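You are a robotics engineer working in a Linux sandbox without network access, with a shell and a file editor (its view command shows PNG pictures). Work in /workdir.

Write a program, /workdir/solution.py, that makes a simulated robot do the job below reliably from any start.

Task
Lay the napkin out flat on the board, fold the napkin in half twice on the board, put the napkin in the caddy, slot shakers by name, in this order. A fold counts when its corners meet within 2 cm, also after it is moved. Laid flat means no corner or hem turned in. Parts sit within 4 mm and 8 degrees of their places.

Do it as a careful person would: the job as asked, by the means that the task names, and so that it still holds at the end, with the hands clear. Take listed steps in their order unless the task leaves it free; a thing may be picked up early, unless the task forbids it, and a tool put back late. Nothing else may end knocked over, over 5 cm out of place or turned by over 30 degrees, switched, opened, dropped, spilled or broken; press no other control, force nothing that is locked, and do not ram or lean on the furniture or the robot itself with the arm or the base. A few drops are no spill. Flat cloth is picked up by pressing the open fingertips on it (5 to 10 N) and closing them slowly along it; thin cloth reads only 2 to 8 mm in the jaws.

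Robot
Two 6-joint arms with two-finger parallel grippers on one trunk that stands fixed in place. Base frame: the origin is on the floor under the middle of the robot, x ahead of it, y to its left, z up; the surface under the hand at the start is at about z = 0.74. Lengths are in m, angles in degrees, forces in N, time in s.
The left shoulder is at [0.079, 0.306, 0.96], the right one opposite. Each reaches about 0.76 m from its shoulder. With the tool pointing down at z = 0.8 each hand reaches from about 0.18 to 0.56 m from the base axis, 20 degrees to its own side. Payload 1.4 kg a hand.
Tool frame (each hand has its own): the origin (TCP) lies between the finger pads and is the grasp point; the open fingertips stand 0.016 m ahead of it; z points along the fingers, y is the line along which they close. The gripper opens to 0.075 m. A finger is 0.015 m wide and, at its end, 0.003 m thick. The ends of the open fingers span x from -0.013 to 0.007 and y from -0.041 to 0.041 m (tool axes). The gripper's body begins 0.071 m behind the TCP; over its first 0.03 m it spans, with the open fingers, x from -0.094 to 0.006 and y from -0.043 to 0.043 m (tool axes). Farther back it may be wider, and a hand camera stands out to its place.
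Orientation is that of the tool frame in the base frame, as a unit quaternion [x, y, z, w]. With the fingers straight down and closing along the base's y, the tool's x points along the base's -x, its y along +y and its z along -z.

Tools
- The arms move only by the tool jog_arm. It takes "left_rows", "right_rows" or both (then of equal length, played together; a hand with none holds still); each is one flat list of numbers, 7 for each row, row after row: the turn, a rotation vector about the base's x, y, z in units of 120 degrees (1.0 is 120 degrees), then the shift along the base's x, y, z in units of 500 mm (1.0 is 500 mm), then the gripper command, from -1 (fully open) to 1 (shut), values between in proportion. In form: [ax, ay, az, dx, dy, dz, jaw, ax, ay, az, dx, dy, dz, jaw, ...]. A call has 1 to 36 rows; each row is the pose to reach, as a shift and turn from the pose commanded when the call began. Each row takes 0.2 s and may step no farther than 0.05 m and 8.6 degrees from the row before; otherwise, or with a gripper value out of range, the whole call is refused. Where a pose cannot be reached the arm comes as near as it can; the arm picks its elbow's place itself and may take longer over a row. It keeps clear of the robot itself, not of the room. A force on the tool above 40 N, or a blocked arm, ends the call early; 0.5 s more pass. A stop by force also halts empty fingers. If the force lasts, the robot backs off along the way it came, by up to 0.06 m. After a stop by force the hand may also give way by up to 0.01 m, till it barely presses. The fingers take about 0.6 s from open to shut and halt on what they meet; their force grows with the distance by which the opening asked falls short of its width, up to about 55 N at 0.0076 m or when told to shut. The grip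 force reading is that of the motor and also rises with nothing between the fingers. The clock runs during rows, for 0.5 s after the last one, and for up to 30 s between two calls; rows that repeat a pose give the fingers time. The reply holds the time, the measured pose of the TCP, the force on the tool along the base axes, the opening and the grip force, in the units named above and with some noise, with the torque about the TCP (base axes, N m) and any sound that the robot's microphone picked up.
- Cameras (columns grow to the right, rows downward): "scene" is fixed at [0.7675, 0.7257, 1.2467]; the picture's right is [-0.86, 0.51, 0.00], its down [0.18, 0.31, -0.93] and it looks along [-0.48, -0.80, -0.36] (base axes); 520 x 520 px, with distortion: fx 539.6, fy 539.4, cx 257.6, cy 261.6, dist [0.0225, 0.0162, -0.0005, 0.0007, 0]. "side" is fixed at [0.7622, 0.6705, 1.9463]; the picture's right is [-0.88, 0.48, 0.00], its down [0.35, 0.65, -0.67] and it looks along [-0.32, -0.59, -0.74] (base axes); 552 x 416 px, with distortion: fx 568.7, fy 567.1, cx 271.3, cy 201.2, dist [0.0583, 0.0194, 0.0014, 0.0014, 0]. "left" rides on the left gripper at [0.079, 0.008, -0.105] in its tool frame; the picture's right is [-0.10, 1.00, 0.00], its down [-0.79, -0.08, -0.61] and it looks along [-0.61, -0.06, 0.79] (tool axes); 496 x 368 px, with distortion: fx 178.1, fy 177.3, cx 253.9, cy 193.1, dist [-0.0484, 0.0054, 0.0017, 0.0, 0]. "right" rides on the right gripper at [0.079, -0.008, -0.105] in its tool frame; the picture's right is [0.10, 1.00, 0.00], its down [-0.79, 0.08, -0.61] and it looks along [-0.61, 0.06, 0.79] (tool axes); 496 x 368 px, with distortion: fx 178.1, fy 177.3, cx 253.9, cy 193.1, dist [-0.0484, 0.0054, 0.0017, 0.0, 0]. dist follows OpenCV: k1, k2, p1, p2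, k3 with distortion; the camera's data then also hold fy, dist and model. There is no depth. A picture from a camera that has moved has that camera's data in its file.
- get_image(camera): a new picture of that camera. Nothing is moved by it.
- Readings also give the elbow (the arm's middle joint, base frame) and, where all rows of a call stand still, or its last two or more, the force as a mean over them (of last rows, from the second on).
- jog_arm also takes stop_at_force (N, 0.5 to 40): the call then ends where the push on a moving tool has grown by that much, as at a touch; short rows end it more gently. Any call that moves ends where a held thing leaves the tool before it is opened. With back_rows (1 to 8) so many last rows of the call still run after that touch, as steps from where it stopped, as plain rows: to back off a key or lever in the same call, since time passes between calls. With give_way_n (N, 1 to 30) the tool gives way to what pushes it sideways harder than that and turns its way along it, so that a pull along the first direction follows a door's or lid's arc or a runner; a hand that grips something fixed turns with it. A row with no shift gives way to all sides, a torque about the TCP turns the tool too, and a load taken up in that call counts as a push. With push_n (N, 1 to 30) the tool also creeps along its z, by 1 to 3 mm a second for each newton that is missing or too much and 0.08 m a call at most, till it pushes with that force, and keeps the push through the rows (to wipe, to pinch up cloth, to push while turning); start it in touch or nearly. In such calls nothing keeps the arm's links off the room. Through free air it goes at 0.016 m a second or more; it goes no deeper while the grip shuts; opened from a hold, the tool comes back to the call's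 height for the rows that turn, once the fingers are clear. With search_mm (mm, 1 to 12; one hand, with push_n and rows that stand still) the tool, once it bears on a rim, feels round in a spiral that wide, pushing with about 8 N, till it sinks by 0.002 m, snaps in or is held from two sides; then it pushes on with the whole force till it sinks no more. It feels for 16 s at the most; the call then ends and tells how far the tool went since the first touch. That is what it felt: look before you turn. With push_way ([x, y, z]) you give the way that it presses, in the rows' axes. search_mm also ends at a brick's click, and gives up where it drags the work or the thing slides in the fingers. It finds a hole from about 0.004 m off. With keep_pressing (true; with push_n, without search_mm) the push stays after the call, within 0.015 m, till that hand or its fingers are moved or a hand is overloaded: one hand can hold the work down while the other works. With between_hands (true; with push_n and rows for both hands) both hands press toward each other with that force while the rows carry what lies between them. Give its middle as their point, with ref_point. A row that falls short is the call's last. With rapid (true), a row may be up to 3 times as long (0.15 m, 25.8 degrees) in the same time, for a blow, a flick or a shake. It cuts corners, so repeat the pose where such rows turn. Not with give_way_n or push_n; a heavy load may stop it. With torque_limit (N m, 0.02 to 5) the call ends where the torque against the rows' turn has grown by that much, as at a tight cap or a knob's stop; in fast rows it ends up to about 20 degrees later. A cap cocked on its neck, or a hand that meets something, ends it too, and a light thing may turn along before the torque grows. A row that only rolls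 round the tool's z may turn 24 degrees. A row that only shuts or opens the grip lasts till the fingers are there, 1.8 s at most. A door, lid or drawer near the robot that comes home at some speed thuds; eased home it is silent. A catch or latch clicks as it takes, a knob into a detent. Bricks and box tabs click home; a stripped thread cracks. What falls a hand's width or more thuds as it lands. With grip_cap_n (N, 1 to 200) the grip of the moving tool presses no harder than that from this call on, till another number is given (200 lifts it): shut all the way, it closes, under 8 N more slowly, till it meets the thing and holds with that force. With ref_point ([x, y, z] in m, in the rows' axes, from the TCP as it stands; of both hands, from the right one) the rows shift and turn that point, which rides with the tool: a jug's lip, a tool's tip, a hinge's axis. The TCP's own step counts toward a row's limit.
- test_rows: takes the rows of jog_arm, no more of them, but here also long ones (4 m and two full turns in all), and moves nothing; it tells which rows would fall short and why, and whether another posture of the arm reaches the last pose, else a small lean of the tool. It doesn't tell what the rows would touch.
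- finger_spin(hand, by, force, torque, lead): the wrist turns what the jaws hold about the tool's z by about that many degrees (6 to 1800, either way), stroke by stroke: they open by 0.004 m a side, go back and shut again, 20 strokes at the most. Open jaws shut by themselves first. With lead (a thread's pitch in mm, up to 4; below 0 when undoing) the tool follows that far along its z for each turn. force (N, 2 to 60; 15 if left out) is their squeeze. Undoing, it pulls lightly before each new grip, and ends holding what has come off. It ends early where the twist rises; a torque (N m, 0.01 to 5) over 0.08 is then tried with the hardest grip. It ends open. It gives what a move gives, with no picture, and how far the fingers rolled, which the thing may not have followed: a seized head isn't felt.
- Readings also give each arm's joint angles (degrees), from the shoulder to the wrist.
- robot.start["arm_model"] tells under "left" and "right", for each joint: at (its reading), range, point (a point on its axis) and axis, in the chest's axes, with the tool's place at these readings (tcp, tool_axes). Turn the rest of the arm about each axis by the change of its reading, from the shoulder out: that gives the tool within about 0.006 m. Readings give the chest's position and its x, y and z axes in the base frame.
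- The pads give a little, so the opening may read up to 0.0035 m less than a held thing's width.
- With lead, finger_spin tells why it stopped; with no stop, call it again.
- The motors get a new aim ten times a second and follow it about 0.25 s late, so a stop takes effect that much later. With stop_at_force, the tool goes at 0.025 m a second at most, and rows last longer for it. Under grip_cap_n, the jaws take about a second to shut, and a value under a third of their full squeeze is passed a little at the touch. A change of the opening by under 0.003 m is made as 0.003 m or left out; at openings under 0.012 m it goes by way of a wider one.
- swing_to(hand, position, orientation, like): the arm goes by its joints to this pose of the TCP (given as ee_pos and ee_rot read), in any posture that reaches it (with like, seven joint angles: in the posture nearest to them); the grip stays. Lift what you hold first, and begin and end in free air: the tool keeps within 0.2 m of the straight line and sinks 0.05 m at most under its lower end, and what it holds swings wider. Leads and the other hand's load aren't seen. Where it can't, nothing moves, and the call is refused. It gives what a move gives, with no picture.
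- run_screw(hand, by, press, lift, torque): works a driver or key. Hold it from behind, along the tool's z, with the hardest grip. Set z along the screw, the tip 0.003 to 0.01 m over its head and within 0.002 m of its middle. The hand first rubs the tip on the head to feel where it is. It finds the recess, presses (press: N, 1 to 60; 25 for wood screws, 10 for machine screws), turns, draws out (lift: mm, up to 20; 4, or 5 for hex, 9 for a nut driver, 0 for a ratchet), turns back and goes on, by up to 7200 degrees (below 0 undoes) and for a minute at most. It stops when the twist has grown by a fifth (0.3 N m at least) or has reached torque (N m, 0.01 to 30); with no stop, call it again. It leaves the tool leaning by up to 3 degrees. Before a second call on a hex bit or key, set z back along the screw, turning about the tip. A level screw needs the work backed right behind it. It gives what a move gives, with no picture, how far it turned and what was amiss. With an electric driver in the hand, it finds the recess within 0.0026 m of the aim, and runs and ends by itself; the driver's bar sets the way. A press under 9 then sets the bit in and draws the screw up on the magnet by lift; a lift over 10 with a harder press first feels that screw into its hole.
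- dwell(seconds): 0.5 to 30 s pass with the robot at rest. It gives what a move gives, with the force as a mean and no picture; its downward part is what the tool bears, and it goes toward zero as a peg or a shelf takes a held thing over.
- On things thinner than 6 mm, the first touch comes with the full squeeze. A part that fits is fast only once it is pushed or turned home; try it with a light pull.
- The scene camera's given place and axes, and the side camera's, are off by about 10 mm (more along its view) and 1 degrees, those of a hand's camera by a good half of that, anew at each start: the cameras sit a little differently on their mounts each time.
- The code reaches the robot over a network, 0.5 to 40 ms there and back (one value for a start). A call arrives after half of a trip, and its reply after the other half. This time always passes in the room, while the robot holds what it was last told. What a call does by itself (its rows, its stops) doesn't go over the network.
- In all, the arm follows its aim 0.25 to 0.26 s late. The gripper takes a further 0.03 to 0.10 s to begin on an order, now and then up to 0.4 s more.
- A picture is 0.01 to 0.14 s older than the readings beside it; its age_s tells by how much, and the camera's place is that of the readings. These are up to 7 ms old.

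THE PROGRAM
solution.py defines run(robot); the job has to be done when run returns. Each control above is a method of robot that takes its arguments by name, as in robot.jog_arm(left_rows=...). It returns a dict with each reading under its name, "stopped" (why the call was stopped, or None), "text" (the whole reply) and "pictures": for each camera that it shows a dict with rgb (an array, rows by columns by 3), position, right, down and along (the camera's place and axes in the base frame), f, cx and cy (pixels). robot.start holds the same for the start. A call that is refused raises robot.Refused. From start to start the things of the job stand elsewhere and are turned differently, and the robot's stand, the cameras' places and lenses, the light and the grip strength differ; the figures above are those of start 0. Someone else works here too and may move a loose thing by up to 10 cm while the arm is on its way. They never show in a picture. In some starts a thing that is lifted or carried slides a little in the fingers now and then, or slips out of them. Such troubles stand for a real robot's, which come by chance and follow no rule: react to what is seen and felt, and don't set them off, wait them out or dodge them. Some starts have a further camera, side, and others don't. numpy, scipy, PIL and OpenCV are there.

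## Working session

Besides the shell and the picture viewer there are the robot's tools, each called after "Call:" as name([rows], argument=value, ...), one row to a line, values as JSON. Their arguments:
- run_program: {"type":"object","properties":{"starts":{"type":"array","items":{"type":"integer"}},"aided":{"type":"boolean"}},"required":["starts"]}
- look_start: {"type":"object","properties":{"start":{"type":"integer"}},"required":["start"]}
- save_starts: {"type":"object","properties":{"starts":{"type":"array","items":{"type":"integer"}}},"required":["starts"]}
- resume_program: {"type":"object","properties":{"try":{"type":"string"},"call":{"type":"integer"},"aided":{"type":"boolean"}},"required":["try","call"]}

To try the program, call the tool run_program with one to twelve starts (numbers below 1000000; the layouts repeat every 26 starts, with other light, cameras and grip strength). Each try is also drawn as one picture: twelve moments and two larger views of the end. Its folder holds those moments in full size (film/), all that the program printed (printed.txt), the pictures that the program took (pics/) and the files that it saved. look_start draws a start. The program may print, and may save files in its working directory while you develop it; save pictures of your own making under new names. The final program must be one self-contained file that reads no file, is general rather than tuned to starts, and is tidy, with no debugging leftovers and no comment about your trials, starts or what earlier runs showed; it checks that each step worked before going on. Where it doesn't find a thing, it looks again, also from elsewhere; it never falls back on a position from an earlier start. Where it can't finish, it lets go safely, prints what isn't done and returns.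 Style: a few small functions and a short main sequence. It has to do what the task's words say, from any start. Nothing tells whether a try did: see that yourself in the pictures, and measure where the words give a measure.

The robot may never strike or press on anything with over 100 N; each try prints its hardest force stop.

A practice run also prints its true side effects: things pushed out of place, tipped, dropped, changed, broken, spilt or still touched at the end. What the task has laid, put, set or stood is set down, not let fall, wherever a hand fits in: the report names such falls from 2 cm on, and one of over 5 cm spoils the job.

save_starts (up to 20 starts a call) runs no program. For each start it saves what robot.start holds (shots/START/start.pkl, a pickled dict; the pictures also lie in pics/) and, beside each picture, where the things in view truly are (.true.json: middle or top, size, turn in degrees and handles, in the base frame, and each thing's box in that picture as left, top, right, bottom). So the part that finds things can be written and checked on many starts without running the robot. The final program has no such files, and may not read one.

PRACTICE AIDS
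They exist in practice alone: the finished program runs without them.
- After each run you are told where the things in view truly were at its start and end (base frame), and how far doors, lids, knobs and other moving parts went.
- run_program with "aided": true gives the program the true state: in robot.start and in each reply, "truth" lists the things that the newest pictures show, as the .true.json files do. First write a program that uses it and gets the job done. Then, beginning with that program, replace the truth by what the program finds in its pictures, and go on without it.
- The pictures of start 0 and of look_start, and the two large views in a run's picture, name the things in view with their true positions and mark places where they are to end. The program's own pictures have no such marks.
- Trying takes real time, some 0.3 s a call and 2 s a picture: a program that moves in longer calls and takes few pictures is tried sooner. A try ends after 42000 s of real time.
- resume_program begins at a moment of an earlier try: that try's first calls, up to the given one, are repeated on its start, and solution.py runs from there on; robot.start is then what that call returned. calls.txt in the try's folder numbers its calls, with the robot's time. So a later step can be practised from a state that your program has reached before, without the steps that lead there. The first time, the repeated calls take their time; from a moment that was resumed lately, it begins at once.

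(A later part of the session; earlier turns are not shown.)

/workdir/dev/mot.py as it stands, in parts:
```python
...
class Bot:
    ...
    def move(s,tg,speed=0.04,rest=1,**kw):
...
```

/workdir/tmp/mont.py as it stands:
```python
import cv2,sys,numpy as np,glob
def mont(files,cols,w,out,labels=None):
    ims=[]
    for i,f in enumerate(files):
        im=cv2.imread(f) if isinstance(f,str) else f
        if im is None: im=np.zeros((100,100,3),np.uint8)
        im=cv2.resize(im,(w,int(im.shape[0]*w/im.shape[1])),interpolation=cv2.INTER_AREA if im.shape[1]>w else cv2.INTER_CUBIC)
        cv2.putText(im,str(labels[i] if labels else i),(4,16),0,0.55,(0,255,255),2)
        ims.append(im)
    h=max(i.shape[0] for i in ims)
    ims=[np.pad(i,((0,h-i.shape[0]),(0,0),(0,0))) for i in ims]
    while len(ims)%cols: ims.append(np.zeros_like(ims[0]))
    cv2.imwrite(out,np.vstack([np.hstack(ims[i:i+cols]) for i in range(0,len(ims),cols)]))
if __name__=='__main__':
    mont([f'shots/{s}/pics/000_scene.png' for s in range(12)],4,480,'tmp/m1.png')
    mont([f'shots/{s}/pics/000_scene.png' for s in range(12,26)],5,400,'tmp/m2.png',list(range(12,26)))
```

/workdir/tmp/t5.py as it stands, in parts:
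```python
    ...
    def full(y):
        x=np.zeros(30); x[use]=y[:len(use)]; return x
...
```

View /workdir/tmp/m.png

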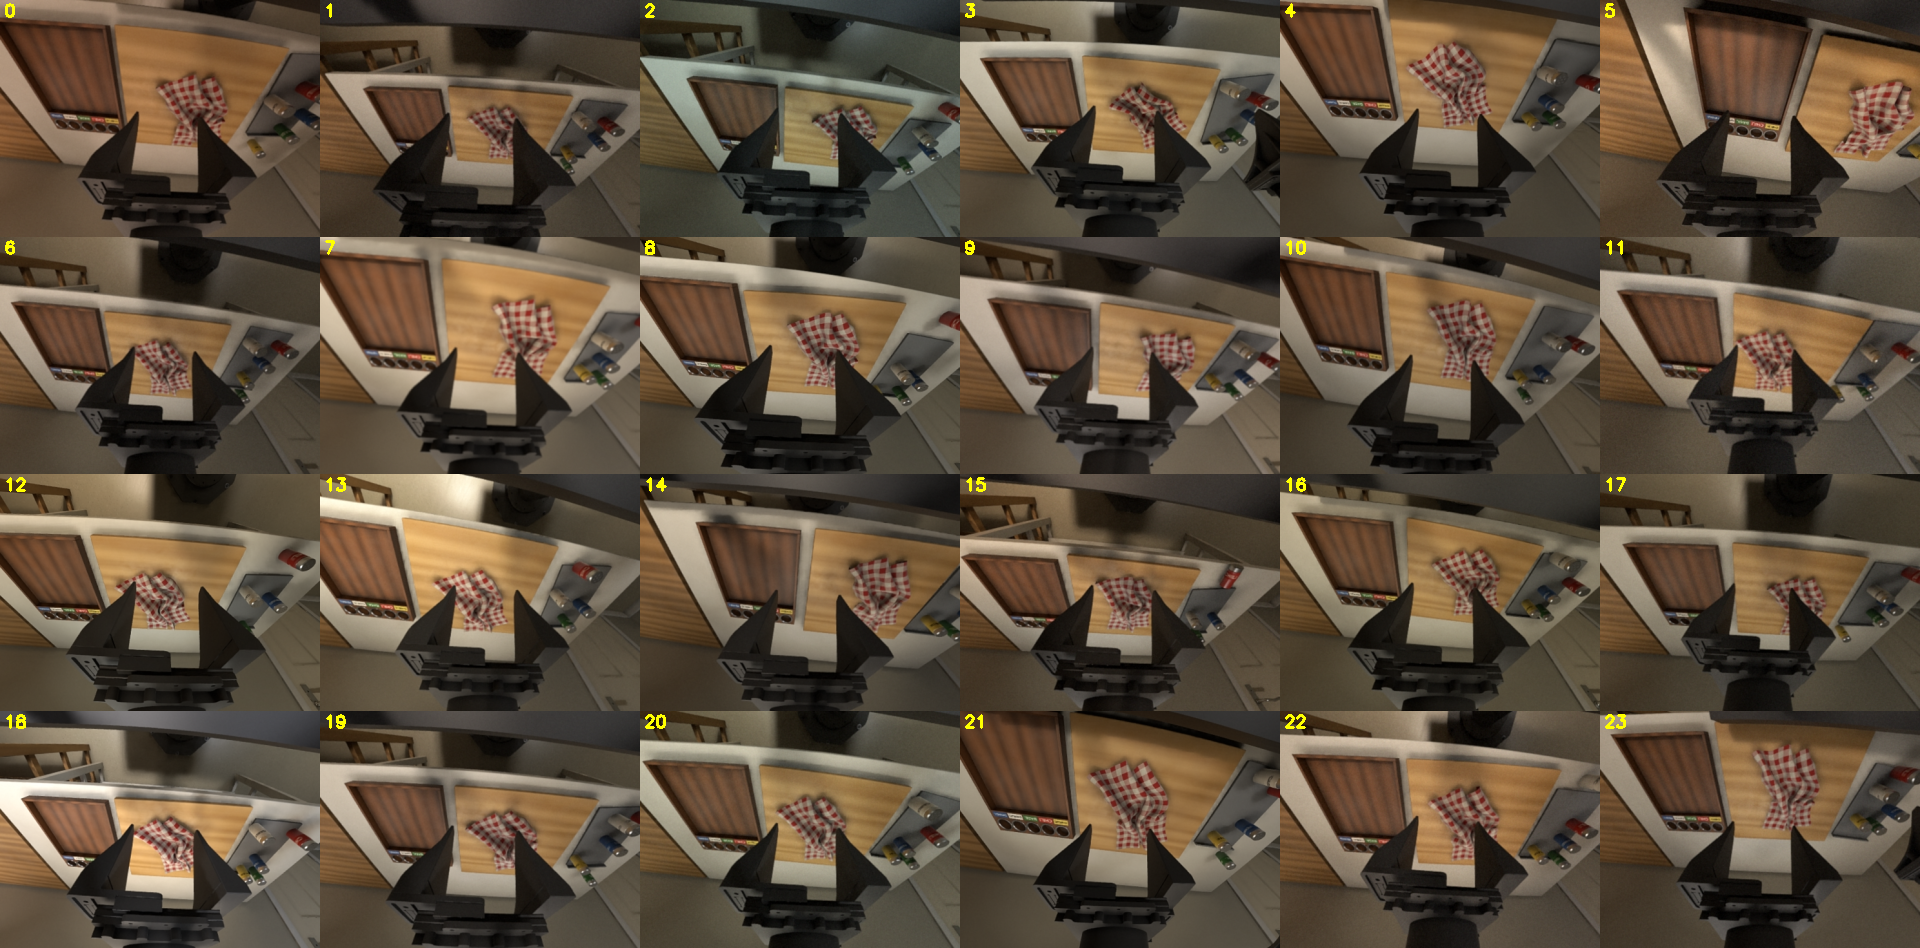

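```bash
cd /workdir; mkdir -p parts; cat > parts/10_geometry.py <<'E'
"""Lay a napkin flat, fold it twice, put it in the caddy and slot the shakers by name."""
import cv2
import numpy as np
from scipy import ndimage
from scipy.spatial.transform import Rotation

HANDS = ("left", "right")
UP = np.array([0.0, 0.0, 1.0])
TABLE_Z = 0.74
BOARD_SIZE = np.array([0.38, 0.40, 0.022])
CADDY_SIZE = np.array([0.33, 0.26, 0.03])
BOARD_Z = TABLE_Z + BOARD_SIZE[2]
FULL_OPENING = 0.075
TIP = np.array([0.0, 0.0, 0.016])                  # between the fingertips, in tool axes
FINGER_POINT = np.array([0.004, 0.039, 0.016])     # the point of an open finger that its camera sees
CAMERA_PLACE = np.array([0.079, 0.0, -0.105])


class Unfinished(Exception):
    """A step could not be done."""


# ---------------------------------------------------------------- geometry

def unit(v):
    v = np.asarray(v, float)
    return v / (np.linalg.norm(v, axis=-1, keepdims=True) + 1e-12)


def at_height(xy, z):
    return np.array([xy[0], xy[1], z])


def turn(rotvec):
    return cv2.Rodrigues(np.asarray(rotvec, float))[0]


def rotvec_of(R):
    return Rotation.from_matrix(R).as_rotvec()


def direction(degrees):
    return np.array([np.cos(np.radians(degrees)), np.sin(np.radians(degrees)), 0.0])


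def heading_of(v):
    return np.degrees(np.arctan2(v[1], v[0]))


def wrap(degrees, period=360):
    return (degrees + period / 2) % period - period / 2


def pose(position, R=None):
    T = np.eye(4)
    T[:3, 3] = position
    if R is not None:
        T[:3, :3] = R
    return T


def apply(T, points):
    return np.asarray(points, float) @ T[:3, :3].T + T[:3, 3]


def shifted(T, step):
    return pose(T[:3, 3] + step, T[:3, :3])


def nudged(T, twist):
    return pose(T[:3, 3] + twist[:3], turn(twist[3:]) @ T[:3, :3])


def tool_pose(point, heading, tilt=0.0, held=TIP):
    """The tool with its point `held` at `point`, its fingers leaning by `tilt` toward `heading`."""
    R = turn(np.radians(heading) * UP) @ turn([0, -np.radians(tilt), 0]) @ np.diag([-1.0, 1.0, -1.0])
    return pose(point - R @ held, R)


class Arm:
    """The kinematics of one arm, with the errors by which it differs from its readings."""

    JOINTS = [0, 1, 3, 4, 5, 6]
    # Spread of: joint offsets, sag of three joints, shift and lean of the base, shift and turn of the camera.
    ERROR_SPREAD = np.r_[np.radians([1, 1, 1, 2, 2, 2.5]), [0.02, 0.02, 0.05], [0.006] * 3, [0.008, 0.015],
                         [0.006, 0.006, 0.015], [0.012] * 3]

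    def __init__(self, model, chest):
        self.home = np.radians(model["at"])[self.JOINTS]
        self.limits = np.radians(model["range"])[self.JOINTS]
        self.points = np.array(model["point"])[self.JOINTS] + chest
        self.axes = unit(np.array(model["axis"])[self.JOINTS])
        self.tool = pose(np.add(model["tcp"], chest), Rotation.from_matrix(np.transpose(model["tool_axes"])).as_matrix())
        self.base = self.points[0]

    def chain(self, q):
        T, points, axes = np.eye(4), [], []
        for point, axis, angle in zip(self.points, self.axes, q - self.home):
            points.append(apply(T, point))
            axes.append(T[:3, :3] @ axis)
            R = turn(axis * angle)
            T = T @ pose(point - R @ point, R)
        return T @ self.tool, np.array(points), np.array(axes)

    def correction(self, q, errors):
        """The transform from the tool's pose as read to its true pose."""
        read, points, axes = self.chain(q)
        lever = ((points[5] + 0.05 * read[:3, 2] - points[1:4]) * np.cross(axes[1:4], UP)).sum(1)
        true = self.chain(q + errors[:6] + np.r_[0, errors[6:9] * lever, 0, 0])[0]
        R = turn([errors[12], errors[13], 0])
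        return pose(self.base - R @ self.base + errors[9:12], R) @ true @ np.linalg.inv(read)

    def solve(self, target, margin=0.03):
        """Joint angles for a pose, and by how far (m) they miss it."""
        offset = target[:3, 3] - self.base
        q = np.array([np.arctan2(offset[1], offset[0]) * self.axes[0, 2], 0.4, 1.4, 1.0, 1.57, 0.0])
        for _ in range(30):
            T, points, axes = self.chain(q)
            error = np.r_[target[:3, 3] - T[:3, 3], 0.2 * rotvec_of(target[:3, :3] @ T[:3, :3].T)]
            jacobian = np.vstack([np.cross(axes, T[:3, 3] - points).T, 0.2 * axes.T])
            step = np.linalg.solve(jacobian.T @ jacobian + 2e-4 * np.eye(6), jacobian.T @ error)
            moved = np.clip(q + step * min(1, 0.6 / (np.abs(step).max() + 1e-9)), *(self.limits + [margin, -margin]).T)
            if np.abs(moved - q).max() < 1e-3:
                break
            q = moved
        return q, np.linalg.norm(error)
E
cat > parts/20_view.py <<'E'


# ---------------------------------------------------------------- pictures

def sample(image, uv):
    uv = np.asarray(uv, np.float32)
    flat = uv if uv.ndim == 3 else uv.reshape(-1, 1, 2)
    values = cv2.remap(image, flat, None, cv2.INTER_LINEAR, borderMode=cv2.BORDER_CONSTANT)
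    return values.reshape(uv.shape[:-1] + image.shape[2:])


def tones(rgb):
    """Brightness, and the logs of red over green and of green over blue."""
    logs = np.log(np.maximum(rgb, 0) + 4)
    return rgb.max(-1), logs[..., 0] - logs[..., 1], logs[..., 1] - logs[..., 2]


def is_board(rgb):
    value, red, yellow = tones(rgb)
    return (value > 45) & (yellow > 0.14) & (red > 0.06) & (red < 0.08 + 0.75 * yellow)


def is_caddy(rgb):
    value, red, yellow = tones(rgb)
    return (value > 15) & (red > 0.15) & (yellow > 0.04) & (red > 0.08 + 0.75 * yellow)


def is_table(rgb):
    value, red, yellow = tones(rgb)
    return (value > 55) & (np.abs(red) < 0.11) & (np.abs(yellow) < 0.14)


class View:
    """A picture and the pose of the camera that took it."""

    def __init__(self, picture):
        self.rgb = picture["rgb"].astype(np.float32)
        self.focal = np.array([picture["f"], picture.get("fy", picture["f"])])
        self.centre = np.array([picture["cx"], picture["cy"]])
        self.dist = np.array(picture.get("dist", np.zeros(5)), float)
        axes = np.transpose([picture["right"], picture["down"], picture["along"]])
        self.pose = pose(picture["position"], Rotation.from_matrix(axes).as_matrix())
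        self.free = np.ones(self.rgb.shape[:2], np.float32)

    @property
    def place(self):
        return self.pose[:3, 3]

    def project(self, points, T=None):
        T = self.pose if T is None else T
        local = (np.asarray(points) - T[:3, 3]) @ T[:3, :3]
        x, y = np.moveaxis(local[..., :2] / np.maximum(local[..., 2:], 1e-3), -1, 0)
        k1, k2, p1, p2, k3 = self.dist
        r = np.minimum(x * x + y * y, 5)
        scale = 1 + r * (k1 + r * (k2 + r * k3))
        bent = [x * scale + 2 * p1 * x * y + p2 * (r + 2 * x * x), y * scale + p1 * (r + 2 * y * y) + 2 * p2 * x * y]
        return np.stack(bent, -1) * self.focal + self.centre

    def rays(self, uv):
        flat = ((np.asarray(uv, float) - self.centre) / self.focal).reshape(-1, 1, 2)
        flat = cv2.undistortPointsIter(flat, np.eye(3), self.dist, None, None, (3, 30, 1e-9)).reshape(-1, 2)
        return np.c_[flat, np.ones(len(flat))] @ self.pose[:3, :3].T

    def on_plane(self, uv, z):
        rays = self.rays(uv)
        return self.place + rays * ((z - self.place[2]) / rays[:, 2:])

    def colours(self, points):
        """The colour at each point, and whether the point is in free view."""
        uv = self.project(points)
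        return sample(self.rgb, uv), sample(self.free, uv) > 0.99

    def hide(self, points, margin=3):
        """Marks the hull of these points as covered."""
        hull = cv2.convexHull(np.clip(self.project(points), -2000, 2000).astype(np.int32))
        cv2.fillConvexPoly(self.free, hull, 0)
        cv2.polylines(self.free, [hull], True, 0, 2 * margin)

    def hide_gripper(self, tool, opening, margin=3):
        for side in (-1, 1):
            inner = opening / 2
            tip = [[x, side * (inner + y), 0.016] for x in (-0.013, 0.006) for y in (0, 0.003)]
            root = [[x, side * (inner + y), -0.071] for x in (-0.094, 0.006) for y in (0, 0.024)]
            self.hide(apply(tool, tip + root), margin)
        body = [[x, y, z] for x in (-0.094, 0.006) for y in (-0.05, 0.05) for z in (-0.066, -0.13)]
        self.hide(apply(tool, body), margin)


class Grid:
    """A level raster on which pictures are laid out as seen from above; rows run along x, columns along y."""

    def __init__(self, middle, size, step):
        self.step = step
        self.origin = np.asarray(middle[:2]) - np.asarray(size[:2]) / 2
        self.shape = tuple(np.round(np.asarray(size[:2]) / step).astype(int) + 1)
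        self.xy = self.place(np.stack(np.indices(self.shape), -1))

    def place(self, cell):
        return self.origin + np.asarray(cell) * self.step

    def cell(self, xy):
        return (np.asarray(xy)[..., :2] - self.origin) / self.step

    def picture(self, view, z):
        return view.colours(np.dstack([self.xy, np.full(self.shape, z)]))

    def peak(self, score):
        return self.place(np.unravel_index(np.argmax(score), self.shape))


def white_of(view):
    """The colour cast of a camera, taken from the pale table top."""
    rgb, seen = Grid((0.5, 0), (0.5, 1.6), 0.01).picture(view, TABLE_Z)
    rgb = rgb[seen & (rgb.max(-1) < 250)]
    rgb = rgb[rgb[:, 2] > np.percentile(rgb[:, 2], 85)]
    colour = np.median(rgb / rgb[:, 1:2], axis=0)
    return colour.astype(np.float32)


def find_rectangle(views, belongs, size, near=None):
    """The rough middle of a rectangle of this size and colour that has bare table around it."""
    grid = Grid((0.45, 0), (1.0, 2.0), 0.005)
    inside, around = np.zeros(grid.shape), np.zeros(grid.shape)
    for view in views:
        rgb, seen = grid.picture(view, BOARD_Z)
        inside += seen * (belongs(rgb) - 1.0 * is_table(rgb))
        around += seen * (is_table(rgb) - 1.0 * belongs(rgb))

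    def total(image, extra):
        window = np.round((size[:2] + extra) / grid.step).astype(int)
        return ndimage.uniform_filter(image, window, mode="constant") * window.prod()

    score = total(inside, 0) + 2 * (total(around, 0.06) - total(around, 0))
    if near is not None:
        score[np.linalg.norm(grid.xy - near, axis=-1) > 0.55] = 0
    return grid.peak(score) if score.max() > 0.25 * size[:2].prod() / grid.step ** 2 else None


def box_outline(size, eye, count=36):
    """Points on the outline of a box as seen from `eye`, with their outward and lengthwise directions."""
    rows = []
    for axis, sign in ((0, 1), (0, -1), (1, 1), (1, -1)):
        out, along = sign * np.eye(3)[axis], np.eye(3)[1 - axis]
        middle = out * size[axis] / 2
        middle = middle + UP * (0 if (eye - middle) @ out > 0 else size[2])
        rows += [(middle + s * size[1 - axis] * along, out, along) for s in np.linspace(-0.47, 0.47, count)]
    return np.moveaxis(np.array(rows), 1, 0)


def find_edges(view, points, outward, along, belongs, reach):
    """Seeks the step from a thing's colour to the table's across each outline point."""
    uv = view.project(points)
    tangent = unit(view.project(points + 1e-3 * along) - uv)
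    normal = tangent[:, ::-1] * [-1, 1]
    normal *= np.sign(((view.project(points + 1e-3 * outward) - uv) * normal).sum(1))[:, None]
    steps = np.arange(-reach - 4, reach + 4.1, 0.5)
    line = uv[:, None] + steps[:, None] * normal[:, None]
    rgb = sum(sample(view.rgb, line + k * tangent[:, None]) for k in (-1.5, 0, 1.5)) / 3
    free = sample(view.free, line) > 0.99
    signal = rgb @ ([1, 1, -2] if belongs is is_board else [0, -1, 0])
    drop = -ndimage.gaussian_filter1d(signal, 1.8, axis=1, order=1)
    fits = np.roll(belongs(rgb) & free, 5, 1) & np.roll(is_table(rgb) & free, -5, 1)
    fits &= (drop > 1.5) & (drop >= np.roll(drop, 1, 1)) & (drop >= np.roll(drop, -1, 1))
    fits[:, :8] = fits[:, -8:] = False
    found = fits.any(1) & ((points - view.place) @ view.pose[:3, 2] > 0.03)
    best = np.where(fits, drop, 0).argmax(1)[found]
    before, peak, after = (drop[found, best + k] for k in (-1, 0, 1))
    offset = steps[best] + 0.25 * (before - after) / (before - 2 * peak + after - 1e-9)
    return found, uv[found] + offset[:, None] * normal[found], normal[found]


def find_fingertip(brightness, near):
    """The point of the dark finger that stands near this pixel."""
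    left, top = np.round(near).astype(int) - [30, 28]
    patch = cv2.GaussianBlur(brightness, (0, 0), 0.6)[top:top + 70, left:left + 60]
    patch = cv2.resize(patch, None, fx=4, fy=4, interpolation=cv2.INTER_CUBIC)
    dark, behind = np.percentile(patch, 4), np.median(patch[:110])
    for _ in range(2):
        labels, count = ndimage.label(patch < (dark + behind) / 2)
        feet = np.bincount(labels[-1], minlength=count + 1)[1:]
        if not feet.any():
            return None
        rows, columns = np.nonzero(labels == 1 + feet.argmax())
        row, column = rows.min(), columns[rows < rows.min() + 8].mean()
        if row < 16 or not 12 < column < 228:
            return None
        behind = np.median(patch[row - 14:row - 8, int(column) - 12:int(column) + 12])
    return np.array([left + column / 4 - 0.375, top + row / 4 - 0.5]) if behind > dark + 40 else None
E
cat > parts/30_world.py <<'E'


# ---------------------------------------------------------------- calibration

class World:
    """Estimates the arms' errors and the poses of board and caddy together, from the hands' pictures."""

    PARTS = {"left": slice(0, 20), "right": slice(20, 40), "board": slice(40, 43), "caddy": slice(43, 46)}
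    BOXES = {"board": (BOARD_SIZE, is_board), "caddy": (CADDY_SIZE, is_caddy)}
    PLAY = np.r_[[0.001] * 3, [0.003] * 3]          # what the joints' play adds to one picture
    LOST = np.array([0.025, 0.025, 0.06])

    def __init__(self, start):
        self.arms = {hand: Arm(start["arm_model"][hand], start["chest position"]) for hand in HANDS}
        self.state = np.zeros(46)
        self.covariance = np.diag(np.r_[Arm.ERROR_SPREAD, Arm.ERROR_SPREAD, self.LOST, self.LOST] ** 2)

    def reset(self, name, xy):
        part = self.PARTS[name]
        self.state[part] = [xy[0], xy[1], 0]
        self.covariance[part, :] = self.covariance[:, part] = 0
        self.covariance[part, part] = np.diag(self.LOST ** 2)

    def frame(self, name, state=None):
        """The frame of the board or caddy, at the middle of its underside."""
        x, y, yaw = (self.state if state is None else state)[self.PARTS[name]]
        return pose([x, y, TABLE_Z], turn(yaw * UP))

    def correction(self, hand, q, state=None):
        return self.arms[hand].correction(q, (self.state if state is None else state)[self.PARTS[hand]])

    def mount(self, hand, state=None):
        """The true camera in the frame of the camera as given."""
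        errors = (self.state if state is None else state)[self.PARTS[hand]]
        return pose(errors[14:17], turn(errors[17:20]))

    def update(self, measure, parts, rounds):
        """An iterated Kalman update. `measure(state, round)` gives a residual function of the state and the play."""
        prior = np.r_[self.state, np.zeros(6)]
        information = np.zeros((52, 52))
        information[:46, :46] = np.linalg.inv(self.covariance)
        information[46:, 46:] = np.diag(self.PLAY ** -2.0)
        active = np.r_[tuple(self.PARTS[part] for part in parts) + (slice(46, 52),)]
        state, total = prior.copy(), information
        for scale in rounds:
            residual = measure(state, scale)
            for _ in range(3):
                error = residual(state)
                jacobian = np.zeros((len(error), 52))
                for k in active:
                    jacobian[:, k] = (residual(state + 1e-5 * np.eye(52)[k]) - error) / 1e-5
                weighted = jacobian.T / (1 + (error / scale) ** 2)
                total = information + weighted @ jacobian
                state -= np.linalg.solve(total, weighted @ error + information @ (state - prior))
        self.state, self.covariance = state[:46], np.linalg.inv(total)[:46, :46]
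        return state

    def register(self, hand, view, q, rough=False):
        """Fits a hand's picture to the outlines of board and caddy; returns the count of edge points on each."""
        given, counts = view.pose, {}

        def camera(state):
            return nudged(self.correction(hand, q, state) @ given @ self.mount(hand, state), state[46:])

        def measure(state, scale):
            view.pose, edges = camera(state), {}
            for name, (size, belongs) in self.BOXES.items():
                T = self.frame(name, state)
                points, outward, along = box_outline(size, apply(np.linalg.inv(T), view.place))
                found, uv, normal = find_edges(view, apply(T, points), outward @ T[:3, :3].T, along @ T[:3, :3].T,
                                               belongs, round(6 * scale))
                edges[name], counts[name] = (points[found], uv, normal), found.sum()

            def residual(state):
                T = camera(state)
                return np.concatenate([((view.project(apply(self.frame(name, state), points), T) - uv) * normal).sum(1)
                                       for name, (points, uv, normal) in edges.items()])
            return residual

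        view.pose = camera(self.update(measure, (hand, "board", "caddy"), (5, 3, 1.5, 0.5) if rough else (1.5, 0.5)))
        return counts

    def register_fingers(self, hand, view, tool_in_camera, brightness):
        """Fits the camera's mount to where it sees the open fingertips; returns whether it saw both."""
        points = apply(tool_in_camera, [FINGER_POINT * [1, -1, 1], FINGER_POINT])
        seen = [find_fingertip(brightness, uv) for uv in view.project(points, self.mount(hand))]
        if any(tip is None for tip in seen):
            return False
        self.update(lambda *_: lambda state: 2 * (view.project(points, self.mount(hand, state)) - seen).ravel(),
                    (hand,), (100,))
        return True
E
cat > tmp/t9.py <<'E'
import sys,pickle,json,time; sys.path.insert(0,'tmp')
from mont import mont
exec(''.join(open(f'parts/{f}').read() for f in('10_geometry.py','20_view.py','30_world.py')))
np.set_printoptions(suppress=True,linewidth=200,precision=2)
def toolof(r,h): return pose(r[h+'_ee_pos'],Rotation.from_quat(r[h+'_ee_rot']).as_matrix())
for s in range(26):
    d=pickle.load(open(f'shots/{s}/start.pkl','rb')); T=json.load(open(f'shots/{s}/pics/000_scene.true.json'))['things']
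    B=np.array([t['top'] for t in T if t['name']=='board' and 'top' in t][0]); C=np.array([t['top'] for t in T if t['name']=='caddy' and 'top' in t][0])+[0.036,0,0]
    vs={c:View(p) for c,p in d['pictures'].items() if c!='side'}
    for h in HANDS: vs[h].hide_gripper(toolof(d,h),0.075,10)
    W={c:white_of(v) for c,v in vs.items()}
    for c,v in vs.items(): v.rgb/=W[c]
    b=find_rectangle(vs.values(),is_board,BOARD_SIZE); c=find_rectangle(vs.values(),is_caddy,CADDY_SIZE,b)
    print(s,(b-B[:2])*1000 if b is not None else None,(c-C[:2])*1000 if c is not None else None,*W.values())
E
python3 tmp/t9.py
```

```text
0 [10. 22.] [ 6. 15.] [1.07 1.   0.89] [1.17 1.   0.84] [1.1 1.  0.9]
1 [ 8. -5.] [  6. -10.] [1.07 1.   0.88] [1.11 1.   0.87] [1.09 1.   0.87]
2 [-20. -57.] [-19.  25.] [1.08 1.   0.85] [0.94 1.   0.92] [1.07 1.   0.86]
3 [-3. 18.] [-4. 20.] [1.07 1.   0.86] [1.05 1.   0.88] [1.06 1.   0.86]
4 [-4. 25.] [-4. 15.] [1.05 1.   0.91] [1.07 1.   0.88] [1.08 1.   0.89]
5 [-19. -14.] [-14.  30.] [1.07 1.   0.87] [1.1  1.   0.86] [1.04 1.   0.89]
6 [-19.  16.] [-14.  20.] [1.05 1.   0.88] [1.09 1.   0.88] [1.08 1.   0.89]
7 [ 6. 10.] [-4. 10.] [1.14 1.   0.83] [1.09 1.   0.86] [1.11 1.   0.87]
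8 [-5. 20.] [-9. 10.] [1.1  1.   0.86] [1.05 1.   0.88] [1.09 1.   0.89]
9 [19. -7.] [  1. -10.] [1.08 1.   0.9 ] [1.08 1.   0.91] [1.07 1.   0.9 ]
10 [22. 35.] [ 6. 15.] [1.05 1.   0.9 ] [1.07 1.   0.88] [1.06 1.   0.89]
11 [ 1. 19.] [-4. 25.] [1.08 1.   0.88] [1.09 1.   0.87] [1.23 1.   0.86]
12 [-19.   5.] [-9. 10.] [1.08 1.   0.85] [1.06 1.   0.86] [1.04 1.   0.88]
13 [-10.  10.] [-19.   0.] [1.11 1.   0.86] [1.07 1.   0.86] [1.11 1.   0.86]
14 [  8. -57.] [ 6. 35.] [1.06 1.   0.87] [1.07 1.   0.88] [1.02 1.   0.91]
15 [ 270. -792.] [  1. -20.] [1.06 1.   0.9 ] [1.1  1.   0.86] [1.09 1.   0.89]
16 [-2.  9.] [-14.   5.] [1.08 1.   0.84] [1.06 1.   0.83] [1.05 1.   0.86]
17 [12.  6.] [16. -5.] [1.06 1.   0.87] [1.07 1.   0.86] [1.11 1.   0.86]
18 [-6. 10.] [ -4. -15.] [1.07 1.   0.85] [1.06 1.   0.91] [1.07 1.   0.88]
19 [ 6. 30.] [16. 10.] [1.08 1.   0.88] [1.07 1.   0.89] [1.08 1.   0.9 ]
20 [-10.  31.] [-9.  5.] [1.01 1.   0.91] [1.03 1.   0.87] [1.1  1.   0.87]
21 [8. 3.] [ 6. 10.] [1.04 1.   0.88] [1.07 1.   0.86] [1.1  1.   0.85]
22 [-7. 16.] [-24.  25.] [1.11 1.   0.85] [1.11 1.   0.86] [1.08 1.   0.89]
23 [-26.  12.] [-4. 20.] [1.06 1.   0.88] [1.07 1.   0.88] [1.08 1.   0.87]
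24 [ -3. -10.] [ 16. -15.] [1.13 1.   0.84] [1.1  1.   0.89] [1.04 1.   0.92]
25 [-12.  42.] [-14.  -5.] [1.08 1.   0.88] [1.08 1.   0.87] [1.09 1.   0.89]
```

```bash
cd /workdir; cat > tmp/t10.py <<'E'
import sys,pickle,json,time; sys.path.insert(0,'tmp')
from mont import mont
exec(''.join(open(f'parts/{f}').read() for f in('10_geometry.py','20_view.py','30_world.py')))
np.set_printoptions(suppress=True,linewidth=200,precision=1)
def toolof(r,h): return pose(r[h+'_ee_pos'],Rotation.from_quat(r[h+'_ee_rot']).as_matrix())
s=int(sys.argv[1])
d=pickle.load(open(f'shots/{s}/start.pkl','rb')); L=pickle.load(open(f'runs/005_start{s}/log.pkl','rb'))
w=World(d); T=L[2]['truth']
w.reset('board',np.array(T[1]['top'])+[.015,-.02,0]); w.reset('caddy',np.array(T[2]['top'])+[.036+.01,.015,0])
W={h:white_of(View(d['pictures'][h])) for h in HANDS}
for h in HANDS:
    E=[e for e in L if e['cam']==h]; v=View(E[0]['pic'])
    print(w.register_fingers(h,v,np.linalg.inv(v.pose)@toolof(E[0]['read'],h),np.max([e['pic']['rgb'].max(2) for e in E[:4]],0).astype(np.float32)),w.state[w.PARTS[h]][14:]*1000)
ims=[]
for i in np.ravel([np.arange(31)+31,np.arange(31)],'F'):
    e=L[i]; h=e['cam']; v=View(e['pic']); v.rgb/=W[h]; q=np.radians(e['read'][h+'_joint angles'])[Arm.JOINTS]; tool=toolof(e['read'],h); given=v.pose
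    v.pose=given@w.mount(h); v.hide_gripper(tool,0.075); v.pose=given
    before=np.linalg.inv(w.frame('board'))@w.correction(h,q)@tool
    t=time.time(); n=w.register(h,v,q,rough=i%31<2); t=time.time()-t
    after=np.linalg.inv(w.frame('board'))@v.pose@np.linalg.inv(given@w.mount(h))@tool
    if i%31<14 or i%31>27: print(i,h[0],list(map(int,n.values())),(after-before)[:3,3]*1000,np.degrees(rotvec_of(after[:3,:3]@before[:3,:3].T)),round(t,2))
    if i in(2,35): ims.append(np.clip(v.rgb[...,::-1]+(1-v.free[...,None])*[60,0,0],0,255).astype(np.uint8))
for h in HANDS: x=w.state[w.PARTS[h]]; print(np.degrees(x[:6]),np.degrees(x[6:9]),x[9:12]*1000,np.degrees(x[12:14]),x[14:17]*1000,np.degrees(x[17:]))
print(w.state[40:]*1000,T[1:3])
mont(ims,2,600,'tmp/m.png')
E
python3 tmp/t10.py 7; python3 tmp/t10.py 16 | tail -12
```

```text
True [ 2.4  2.8 -3.  -1.9  2.2 -6.1]
True [-4.  -0.8  2.8  0.4 -2.5  0.4]
31 r [103, 6] [  9.7 -23.3   3.3] [-0.1 -0.5  0.9] 0.19
0 l [96, 39] [10.9  9.1 -0. ] [ 2.6  0.3 -4. ] 0.19
32 r [84, 0] [ 1.2 -1.8 -0. ] [ 0.2 -0.   0. ] 0.18
1 l [114, 48] [1.6 3.1 2.1] [-0.4  0.2 -0.5] 0.18
33 r [117, 0] [ 3.4 -4.3  0.3] [0.3 0.2 0. ] 0.1
2 l [102, 84] [-2.3 -0.  -1.7] [ 0.6  0.  -0.4] 0.09
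34 r [103, 0] [ 2.3  0.8 -1. ] [-0.2  0.1 -0. ] 0.09
3 l [93, 28] [-6.1 -2.5 -1.9] [-0.3 -0.3  0.1] 0.09
35 r [106, 16] [-0.5  3.4 -0.6] [ 0.1 -0.2  0.2] 0.09
4 l [77, 17] [ 3.9 -1.5 -0.7] [-0.2 -0.2  0.2] 0.09
36 r [122, 9] [-0.7  1.1  0.1] [-0.1 -0.  -0.1] 0.09
5 l [79, 42] [ 1.1 -3.6 -1.7] [-0.1 -0.2 -0.1] 0.1
37 r [122, 8] [-1.6  1.5  0.5] [-0.  -0.   0.2] 0.09
6 l [83, 35] [ 1.  -0.8 -0.5] [-0.  -0.1  0.2] 0.08
38 r [121, 14] [-0.7  0.4  0.4] [-0. -0. -0.] 0.09
7 l [77, 35] [-0.5 -1.3 -1.1] [ 0.   0.1 -0.1] 0.09
39 r [120, 8] [-0.5  0.4  0.1] [ 0. -0. -0.] 0.09
8 l [80, 40] [-0.4 -1.1 -0.5] [-0.   0.1 -0.1] 0.09
40 r [73, 0] [5.  0.8 0.2] [ 0.3 -0.3 -0.2] 0.09
9 l [85, 36] [0.4 0.3 0.1] [ 0.  -0.1 -0. ] 0.1
41 r [70, 0] [-1.1  0.6 -0.1] [0.  0.1 0.1] 0.1
10 l [85, 14] [ 1.1 -0.  -0.2] [-0.  -0.   0.1] 0.09
42 r [119, 48] [ 0.4 -0.9  0.7] [-0.1  0.   0.1] 0.09
11 l [54, 42] [ 0.8 -0.8 -0.4] [ 0.  -0.1 -0.2] 0.09
43 r [112, 28] [ 2.7 -2.4 -1.1] [-0.1  0.  -0.1] 0.1
12 l [94, 19] [-1.8  0.5 -0.3] [ 0.1 -0.1 -0. ] 0.09
44 r [117, 21] [-0.1 -0.2  0. ] [-0.  -0.  -0.1] 0.1
13 l [67, 0] [ 1.5  0.2 -0. ] [ 0.  -0.1 -0. ] 0.1
59 r [75, 11] [ 0.5  3.6 -1. ] [0.1 0.  0.2] 0.09
28 l [77, 32] [ 1.  -1.  -0.2] [-0.1 -0.1 -0.1] 0.09
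60 r [117, 8] [ 0.9 -1.3  0.2] [ 0.  -0.  -0.2] 0.1
29 l [82, 17] [ 0.4 -2.3 -0.9] [-0.   0.1 -0. ] 0.09
61 r [67, 19] [0.2 1.1 0.1] [ 0.1 -0.   0. ] 0.09
30 l [104, 18] [ 0.4 -0.9 -0.3] [-0.  -0.1  0. ] 0.09
[-0.5 -0.1  0.   1.3 -0.5 -3.7] [1.2 0.7 5.9] [ 3.6  1.6 -4.2] [ 0.1 -1.1] [ 2.5  2.9 -7. ] [-0.2  0.1 -0.4]
[ 0.1  1.4 -1.1  0.1 -0.4 -1. ] [-0.2  0.2  3.4] [-2.2 -2.  -0.3] [ 0.1 -0.7] [-3.9 -1.  -2.6] [-0.2 -0.1 -0.2]
[ 408.9   -2.1    6.5  390.9 -370.3    7. ] [{'name': 'board', 'top': [0.409, -0.005, 0.762], 'size': [0.4, 0.38], 'yaw': -90.0}, {'name': 'caddy', 'top': [0.353, -0.37, 0.746], 'size': [0.246, 0.243], 'yaw': -90.0}]
12 l [98, 20] [-2.1  1.4 -0.6] [ 0.2  0.1 -0. ] 0.1
44 r [114, 6] [ 0.9  0.4 -0.5] [-0.  -0.1 -0.1] 0.09
13 l [77, 0] [1.  0.5 0.3] [ 0.1 -0.1 -0. ] 0.09
59 r [76, 14] [ 0.2  3.1 -0.9] [0.1 0.1 0.2] 0.1
28 l [107, 45] [ 1.6 -0.6 -0.5] [-0.  -0.2 -0.2] 0.09
60 r [108, 11] [ 1.  -1.   0.4] [ 0.  -0.2 -0.3] 0.1
29 l [82, 9] [ 0.  -1.5 -1.3] [ 0.1  0.2 -0.1] 0.09
61 r [64, 19] [-0.1  0.7 -0.9] [0.1 0.  0. ] 0.09
30 l [112, 12] [ 1.4 -0.2 -0.7] [-0.1 -0.   0. ] 0.1
[-0.4 -1.   1.1 -3.  -2.2 -1.1] [0.9 0.8 2.7] [-0.3  0.9 -1.5] [ 0.3 -1. ] [ 0.5 -5.5  3.1] [ 0.5 -0.4 -0.4]
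[-0.1  1.5 -0.5 -0.7  1.3 -0.9] [ 0.1 -0.   3.8] [ 1.  -0.8 -1.8] [ 0.1 -1.5] [-0.9  1.4  0.7] [ 0.1  0.4 -0.4]
[ 414.6   -6.   -42.4  394.7 -374.6   -2.8] [{'name': 'board', 'top': [0.407, -0.004, 0.762], 'size': [0.4, 0.38], 'yaw': -92.0}, {'name': 'caddy', 'top': [0.353, -0.37, 0.746], 'size': [0.246, 0.243], 'yaw': -90.0}]
```

View /workdir/tmp/m.png

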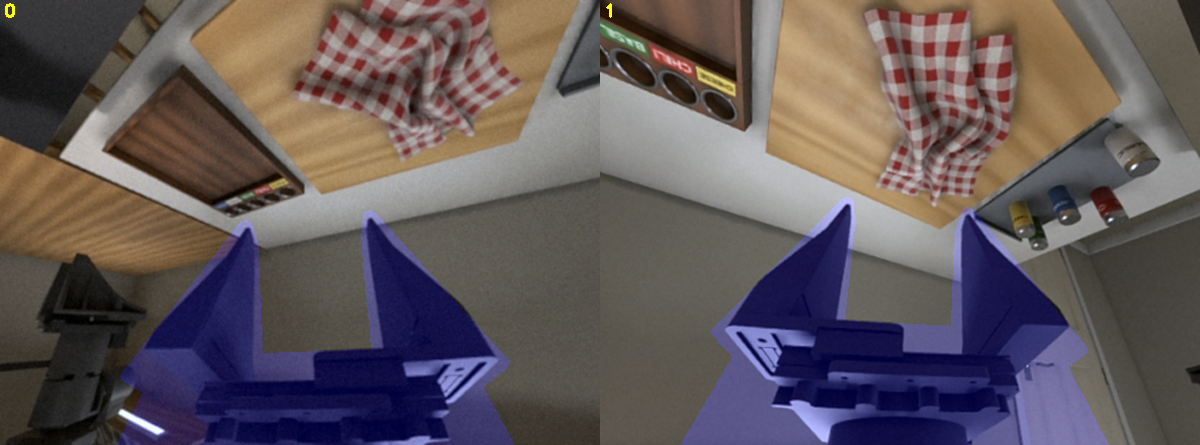

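```bash
cd /workdir; cat > parts/40_rig.py <<'E'


# ---------------------------------------------------------------- moving and looking

def between(A, B, share):
    step = rotvec_of(B[:3, :3] @ A[:3, :3].T)
    return nudged(A, share * np.r_[B[:3, 3] - A[:3, 3], step])


def other(hand):
    return HANDS[hand == "left"]


def side_of(hand):
    return 1 if hand == "left" else -1


class Rig:
    """The robot, commanded and read in true poses."""

    def __init__(self, robot):
        self.robot, self.reading = robot, robot.start
        self.world = World(robot.start)
        self.openings = {hand: robot.start[hand + "_finger_gap"] for hand in HANDS}
        self.whites = {name: white_of(View(picture)) for name, picture in robot.start["pictures"].items()}

    def joints(self, hand):
        return np.radians(self.reading[hand + "_joint angles"])[Arm.JOINTS]

    def read_pose(self, hand):
        return pose(self.reading[hand + "_ee_pos"], Rotation.from_quat(self.reading[hand + "_ee_rot"]).as_matrix())

    def tool(self, hand):
        return self.world.correction(hand, self.joints(hand)) @ self.read_pose(hand)

    def tip(self, hand):
        return apply(self.tool(hand), TIP)

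    def gap(self, hand):
        return self.reading[hand + "_finger_gap"]

    def bearing(self, hand, point):
        return heading_of(np.subtract(point[:2], self.world.arms[hand].base[:2]))

    def distance(self, hand, point):
        return np.linalg.norm(np.subtract(point[:2], self.world.arms[hand].base[:2]))

    def as_read(self, hand, target):
        """The reading that belongs to a true pose."""
        return np.linalg.inv(self.world.correction(hand, self.world.arms[hand].solve(target)[0])) @ target

    def reaches(self, hand, target):
        return self.world.arms[hand].solve(self.as_read(hand, target), 0.06)[1] < 0.001

    def jog(self, steps, **options):
        """Plays rows of (shift and turn, opening) for each hand."""
        rows = {}
        for hand, hand_steps in steps.items():
            rows[hand + "_rows"] = [float(value) for twist, opening in hand_steps for value in
                                    (*np.degrees(twist[3:]) / 120, *twist[:3] / 0.5, 1 - 2 * opening / FULL_OPENING)]
            self.openings[hand] = hand_steps[-1][1]
        self.reading = self.robot.jog_arm(**rows, **options)
        return self.reading["stopped"]

    def go(self, paths, speed=0.2, **options):
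        """Moves the hands together through their poses; returns why the move was stopped, if it was."""
        paths = {hand: [self.read_pose(hand)] + [self.as_read(hand, T) for T in np.reshape(path, (-1, 4, 4))]
                 for hand, path in paths.items()}
        poses = {hand: [] for hand in paths}
        for k in range(1, len(next(iter(paths.values())))):
            legs = {hand: path[k - 1:k + 1] for hand, path in paths.items()}
            count = max(max(np.linalg.norm((B - A)[:3, 3]) / (0.2 * speed),
                            np.linalg.norm(rotvec_of(B[:3, :3] @ A[:3, :3].T)) / 0.135) for A, B in legs.values())
            for hand, (A, B) in legs.items():
                poses[hand] += [between(A, B, share) for share in np.linspace(0, 1, int(count) + 2)[1:]]
        origins = {hand: path[0] for hand, path in paths.items()}
        while next(iter(poses.values())):
            steps = {}
            for hand, A in origins.items():
                part, poses[hand] = poses[hand][:36], poses[hand][36:]
                steps[hand] = [(np.r_[(T - A)[:3, 3], rotvec_of(T[:3, :3] @ A[:3, :3].T)], self.openings[hand])
                               for T in part]
                origins[hand] = part[-1]
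            if self.jog(steps, **options):
                break
        return self.reading["stopped"]

    def settle(self, targets, tolerance=0.0015, tries=3):
        """Takes out what the joints' friction leaves of a move."""
        for _ in range(tries):
            off = {hand: T for hand, T in targets.items() if np.linalg.norm((self.tool(hand) - T)[:3, 3]) > tolerance}
            if not off or self.go(off):
                break

    def grip(self, openings, rows=1, wait=0, **options):
        """Changes the openings evenly over so many rows, with the hands at rest."""
        steps = {hand: [(np.zeros(6), value) for value in
                        np.r_[[self.openings[hand]] * wait, np.linspace(self.openings[hand], opening, rows + 1)[1:]]]
                 for hand, opening in openings.items()}
        return self.jog(steps, **options)

    def view_of(self, name, picture):
        view = View(picture)
        view.rgb /= self.whites[name]
        return view

    def look(self, hand, rough=False):
        """A picture from a hand's camera, with its true pose."""
        view = self.view_of(hand, self.robot.get_image(camera=hand)["pictures"][hand])
        given = view.pose
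        view.tool_in_camera = np.linalg.inv(given) @ self.read_pose(hand)
        view.pose = given @ self.world.mount(hand)
        view.hide_gripper(self.read_pose(hand), self.gap(hand), 10 if rough else 3)
        view.pose = given
        view.edge_counts = self.world.register(hand, view, self.joints(hand), rough)
        view.tool = view.pose @ np.linalg.inv(self.world.mount(hand)) @ view.tool_in_camera
        return view
E
cat > dev/debug.py <<'E'


# ---- development only
import pickle, os, time, sys, traceback
np.set_printoptions(suppress=True, linewidth=200, precision=3)
class Spy:
    def __init__(s, robot):
        s.r, s.start, s.Refused, s.n = robot, robot.start, robot.Refused, 0
        s.truth = robot.start.get("truth"); s.calls = []; s.t = 0
    def __getattr__(s, name):
        def call(**kw):
            r = getattr(s.r, name)(**kw); s.n += 1; s.t = r.get("t", s.t)
            if r.get("truth"): s.truth = r["truth"]
            if r.get("stopped"): log("STOPPED", r["stopped"])
            s.calls.append((name, kw, {k: v for k, v in r.items() if k != "pictures"}))
            return r
        return call
SPY = [None]
def log(*a):
    with open("log.txt", "a") as f: print("[%d %.0fs]" % (SPY[0].n, SPY[0].t), *a, file=f)
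def truth(name, key="centre"):
    return np.array([t[key] for t in SPY[0].truth if t["name"] == name and key in t][0])
def snap(tag, cams=("scene",)):
    for c in cams:
        if c in ("side",) and c not in SIDE: continue
        im = SPY[0].get_image(camera=c)["pictures"][c]["rgb"]
        cv2.imwrite("s%03d_%s_%s.png" % (SPY[0].n, tag, c), im[..., ::-1])
    t = [t for t in SPY[0].truth or [] if t["name"] == "napkin"]
    if t: log("snap", tag, t[0]["own_corners"], {k: v for k, v in t[0].items() if k not in ("own_corners", "corners", "name")})
SIDE = ["side"]
def keep(tag, obj):
    pickle.dump(obj, open("k%03d_%s.pkl" % (SPY[0].n, tag), "wb"))
def checkpoint(rig, **extra):
    pickle.dump(({k: v for k, v in rig.__dict__.items() if k not in ("robot", "world")}, rig.world.state, rig.world.covariance, extra), open("cp%03d.pkl" % SPY[0].n, "wb"))
    log("checkpoint")
def restore(robot, path, start):
    class R0: pass
    r0 = R0(); r0.start = pickle.load(open("/workdir/shots/%d/start.pkl" % start, "rb"))
    rig = Rig(r0); d, rig.world.state, rig.world.covariance, extra = pickle.load(open(path, "rb"))
    rig.__dict__.update(d); rig.robot = robot
    return rig, extra
def run(robot):
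    SPY[0] = Spy(robot)
    try: experiment(SPY[0])
    except Exception: log(traceback.format_exc())
    finally: pickle.dump(SPY[0].calls, open("calls.pkl", "wb"))
E
cat > build.sh <<'E'
#!/bin/bash
# usage: build.sh [experiment file]; without one, builds the plain program
cd /workdir
if [ -n "$1" ]; then cat parts/*.py dev/debug.py "$@" > solution.py; else cat parts/*.py > solution.py; fi
python3 -m py_compile solution.py && wc -l solution.py
E
chmod +x build.sh; mkdir -p exp; cat > exp/common.py <<'E'

def view_pose(rig, hand, point, heading, height=0.99):
    "hand pose whose camera sees `point` in the upper half of its picture"
    for tilt in range(0, 40, 5):
        for z in (height, height - 0.03, height - 0.06):
            T = tool_pose(at_height(point, z), heading, tilt, held=np.zeros(3))
            ray = T[:3, :3] @ unit([-0.3, 0, 0.95]); c = apply(T, CAMERA_PLACE)
            T = shifted(T, at_height(point, BOARD_Z) - (c + ray * (BOARD_Z - c[2]) / ray[2]))
            if rig.reaches(hand, T): return T
def park_pose(rig, hand):
    return tool_pose(np.array([0.27, side_of(hand) * 0.42, 0.98]), side_of(hand) * 10)
def survey(rig):
    w = rig.world
    w.reset("board", truth("board", "top")); w.reset("caddy", truth("caddy", "top") + [0.036, 0, 0])
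    for hand in HANDS:
        B = w.frame("board")[:3, 3]; views = []
        for k, (dh, z) in enumerate(((0, 0.99), (-45, 0.93), (45, 0.97), (0, 0.9))):
            T = view_pose(rig, hand, B, rig.bearing(hand, B) + dh, z)
            if T is None: log("no view", hand, dh); continue
            rig.go({hand: T, other(hand): park_pose(rig, other(hand))})
            views.append(rig.look(hand, rough=k < 2))
            if k == 1: log("fingers", w.register_fingers(hand, views[0], views[0].tool_in_camera, np.max([v.rgb.max(2) for v in views], 0)))
            log(hand, views[-1].edge_counts)
        rig.go({hand: shifted(rig.tool(hand), 0.06 * UP)})
    log("state", w.state[40:], truth("board", "top"))
def reach_pose(rig, hand, point, heading=None, tilt0=0):
    heading = rig.bearing(hand, point) if heading is None else heading
    for tilt in range(tilt0, 45, 3):
        T = tool_pose(point, heading, tilt)
        if rig.reaches(hand, T) and rig.reaches(hand, shifted(T, 0.04 * UP)): return T
    log("unreachable", hand, point); return T
def pinch(rig, targets, opening=0.04, force=7):
    for h in targets: rig.openings[h] = opening
    rig.go({h: shifted(T, 0.07 * UP) for h, T in targets.items()})
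    rig.go({h: shifted(T, 0.012 * UP) for h, T in targets.items()}, 0.1)
    rig.settle({h: shifted(T, 0.012 * UP) for h, T in targets.items()})
    for h in targets:
        rig.grip({h: opening}, rows=6, push_n=force, push_way=[0, 0, -1])
        log("touch", h, rig.tip(h), apply(targets[h], TIP), rig.reading[h + "_contact_force"])
        rig.grip({h: 0.0}, rows=10, wait=1, push_n=force, push_way=[0, 0, -1])
        log("shut", h, rig.tip(h), rig.gap(h), rig.reading[h + "_finger_force"], rig.reading[h + "_contact_force"])
E
cat > exp/e1.py <<'E'
def experiment(robot):
    rig = Rig(robot); survey(rig); checkpoint(rig)
    C = truth("napkin", "own_corners"); M = truth("napkin")
    P = {"right": C[0], "left": C[1]}
    T = {h: reach_pose(rig, h, at_height(p + 0.02 * unit(M - p), BOARD_Z)) for h, p in P.items()}
    pinch(rig, T); snap("pinched", ("scene", "left", "right"))
    rig.go({h: shifted(T[h], 0.06 * UP) for h in HANDS}, 0.1); snap("lift", ("scene", "left", "right"))
    log([rig.gap(h) for h in HANDS])
    checkpoint(rig)
    B = truth("board", "top")
    for w in (0.2, 0.24, 0.27):
        rig.go({h: tool_pose(np.array([B[0] + 0.03, B[1] + side_of(h) * w / 2, 1.07]), -side_of(h) * 20, 25) for h in HANDS}, 0.12)
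        log([rig.tip(h) for h in HANDS], [rig.gap(h) for h in HANDS], [rig.reading[h + "_contact_force"] for h in HANDS])
        snap("hang", ("scene", "side"))
    snap("hang", ("left", "right"))
    path = {h: [tool_pose(np.array([B[0] + x, B[1] + side_of(h) * 0.135, z]), -side_of(h) * 20, t) for x, z, t in ((0.14, 1.07, 30), (0.14, 1.03, 30), (-0.13, 0.775, 0))] for h in HANDS}
    rig.go(path, 0.1); snap("laid", ("scene", "side"))
    rig.grip({h: 0.04 for h in HANDS}, 4)
    rig.go({h: [shifted(rig.tool(h), 0.1 * UP), park_pose(rig, h)] for h in HANDS}); snap("free", ("scene", "side"))
E
./build.sh exp/common.py exp/e1.py
```

```text
628 solution.py
```

Call:
run_program(starts=[7], aided=true)

```text
start 7: the program ran to its end; ended at 46 s after 50 calls; force stops 0; side effects: none; picture: runs/006_start7/film.png
truly, at the start (base frame, m): napkin middle [0.411, 0.031, 0.775], its own corners [[0.547, -0.047, 0.777], [0.526, 0.146, 0.763], [0.293, 0.042, 0.763], [0.308, -0.086, 0.763]], 43% lying open; board top [0.409, -0.005, 0.762], turned -90.0 degrees; caddy top [0.353, -0.37, 0.746], turned -90.0 degrees; cheese shaker middle [0.482, 0.283, 0.788], turned 172.0 degrees; chili shaker middle [0.281, 0.364, 0.788], turned -1.0 degrees; basil shaker middle [0.501, 0.37, 0.788], turned 93.0 degrees; garlic shaker middle [0.351, 0.264, 0.788], turned 51.0 degrees; fennel shaker middle [0.422, 0.32, 0.788], turned 15.0 degrees; board middle [0.409, -0.005, 0.751], turned -90.0 degrees; shaker stand middle [0.411, 0.341, 0.753], turned -86.0 degrees; caddy middle [0.389, -0.37, 0.755], turned -90.0 degrees
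truly, at the end (base frame, m): napkin middle [0.497, 0.11, 0.778], its own corners [[0.544, 0.17, 0.763], [0.545, 0.199, 0.744], [0.463, 0.208, 0.741], [0.383, -0.001, 0.763]], 32% lying open; board top [0.409, -0.005, 0.762], turned -90.0 degrees; caddy top [0.353, -0.37, 0.746], turned -90.0 degrees; cheese shaker middle [0.482, 0.283, 0.788], turned 172.0 degrees; chili shaker middle [0.281, 0.364, 0.788], turned -1.0 degrees; basil shaker middle [0.501, 0.37, 0.788], turned 93.0 degrees; garlic shaker middle [0.351, 0.264, 0.788], turned 51.0 degrees; fennel shaker middle [0.422, 0.32, 0.788], turned 15.0 degrees; board middle [0.409, -0.005, 0.751], turned -90.0 degrees; shaker stand middle [0.411, 0.341, 0.753], turned -86.0 degrees; caddy middle [0.389, -0.37, 0.755], turned -90.0 degrees
```

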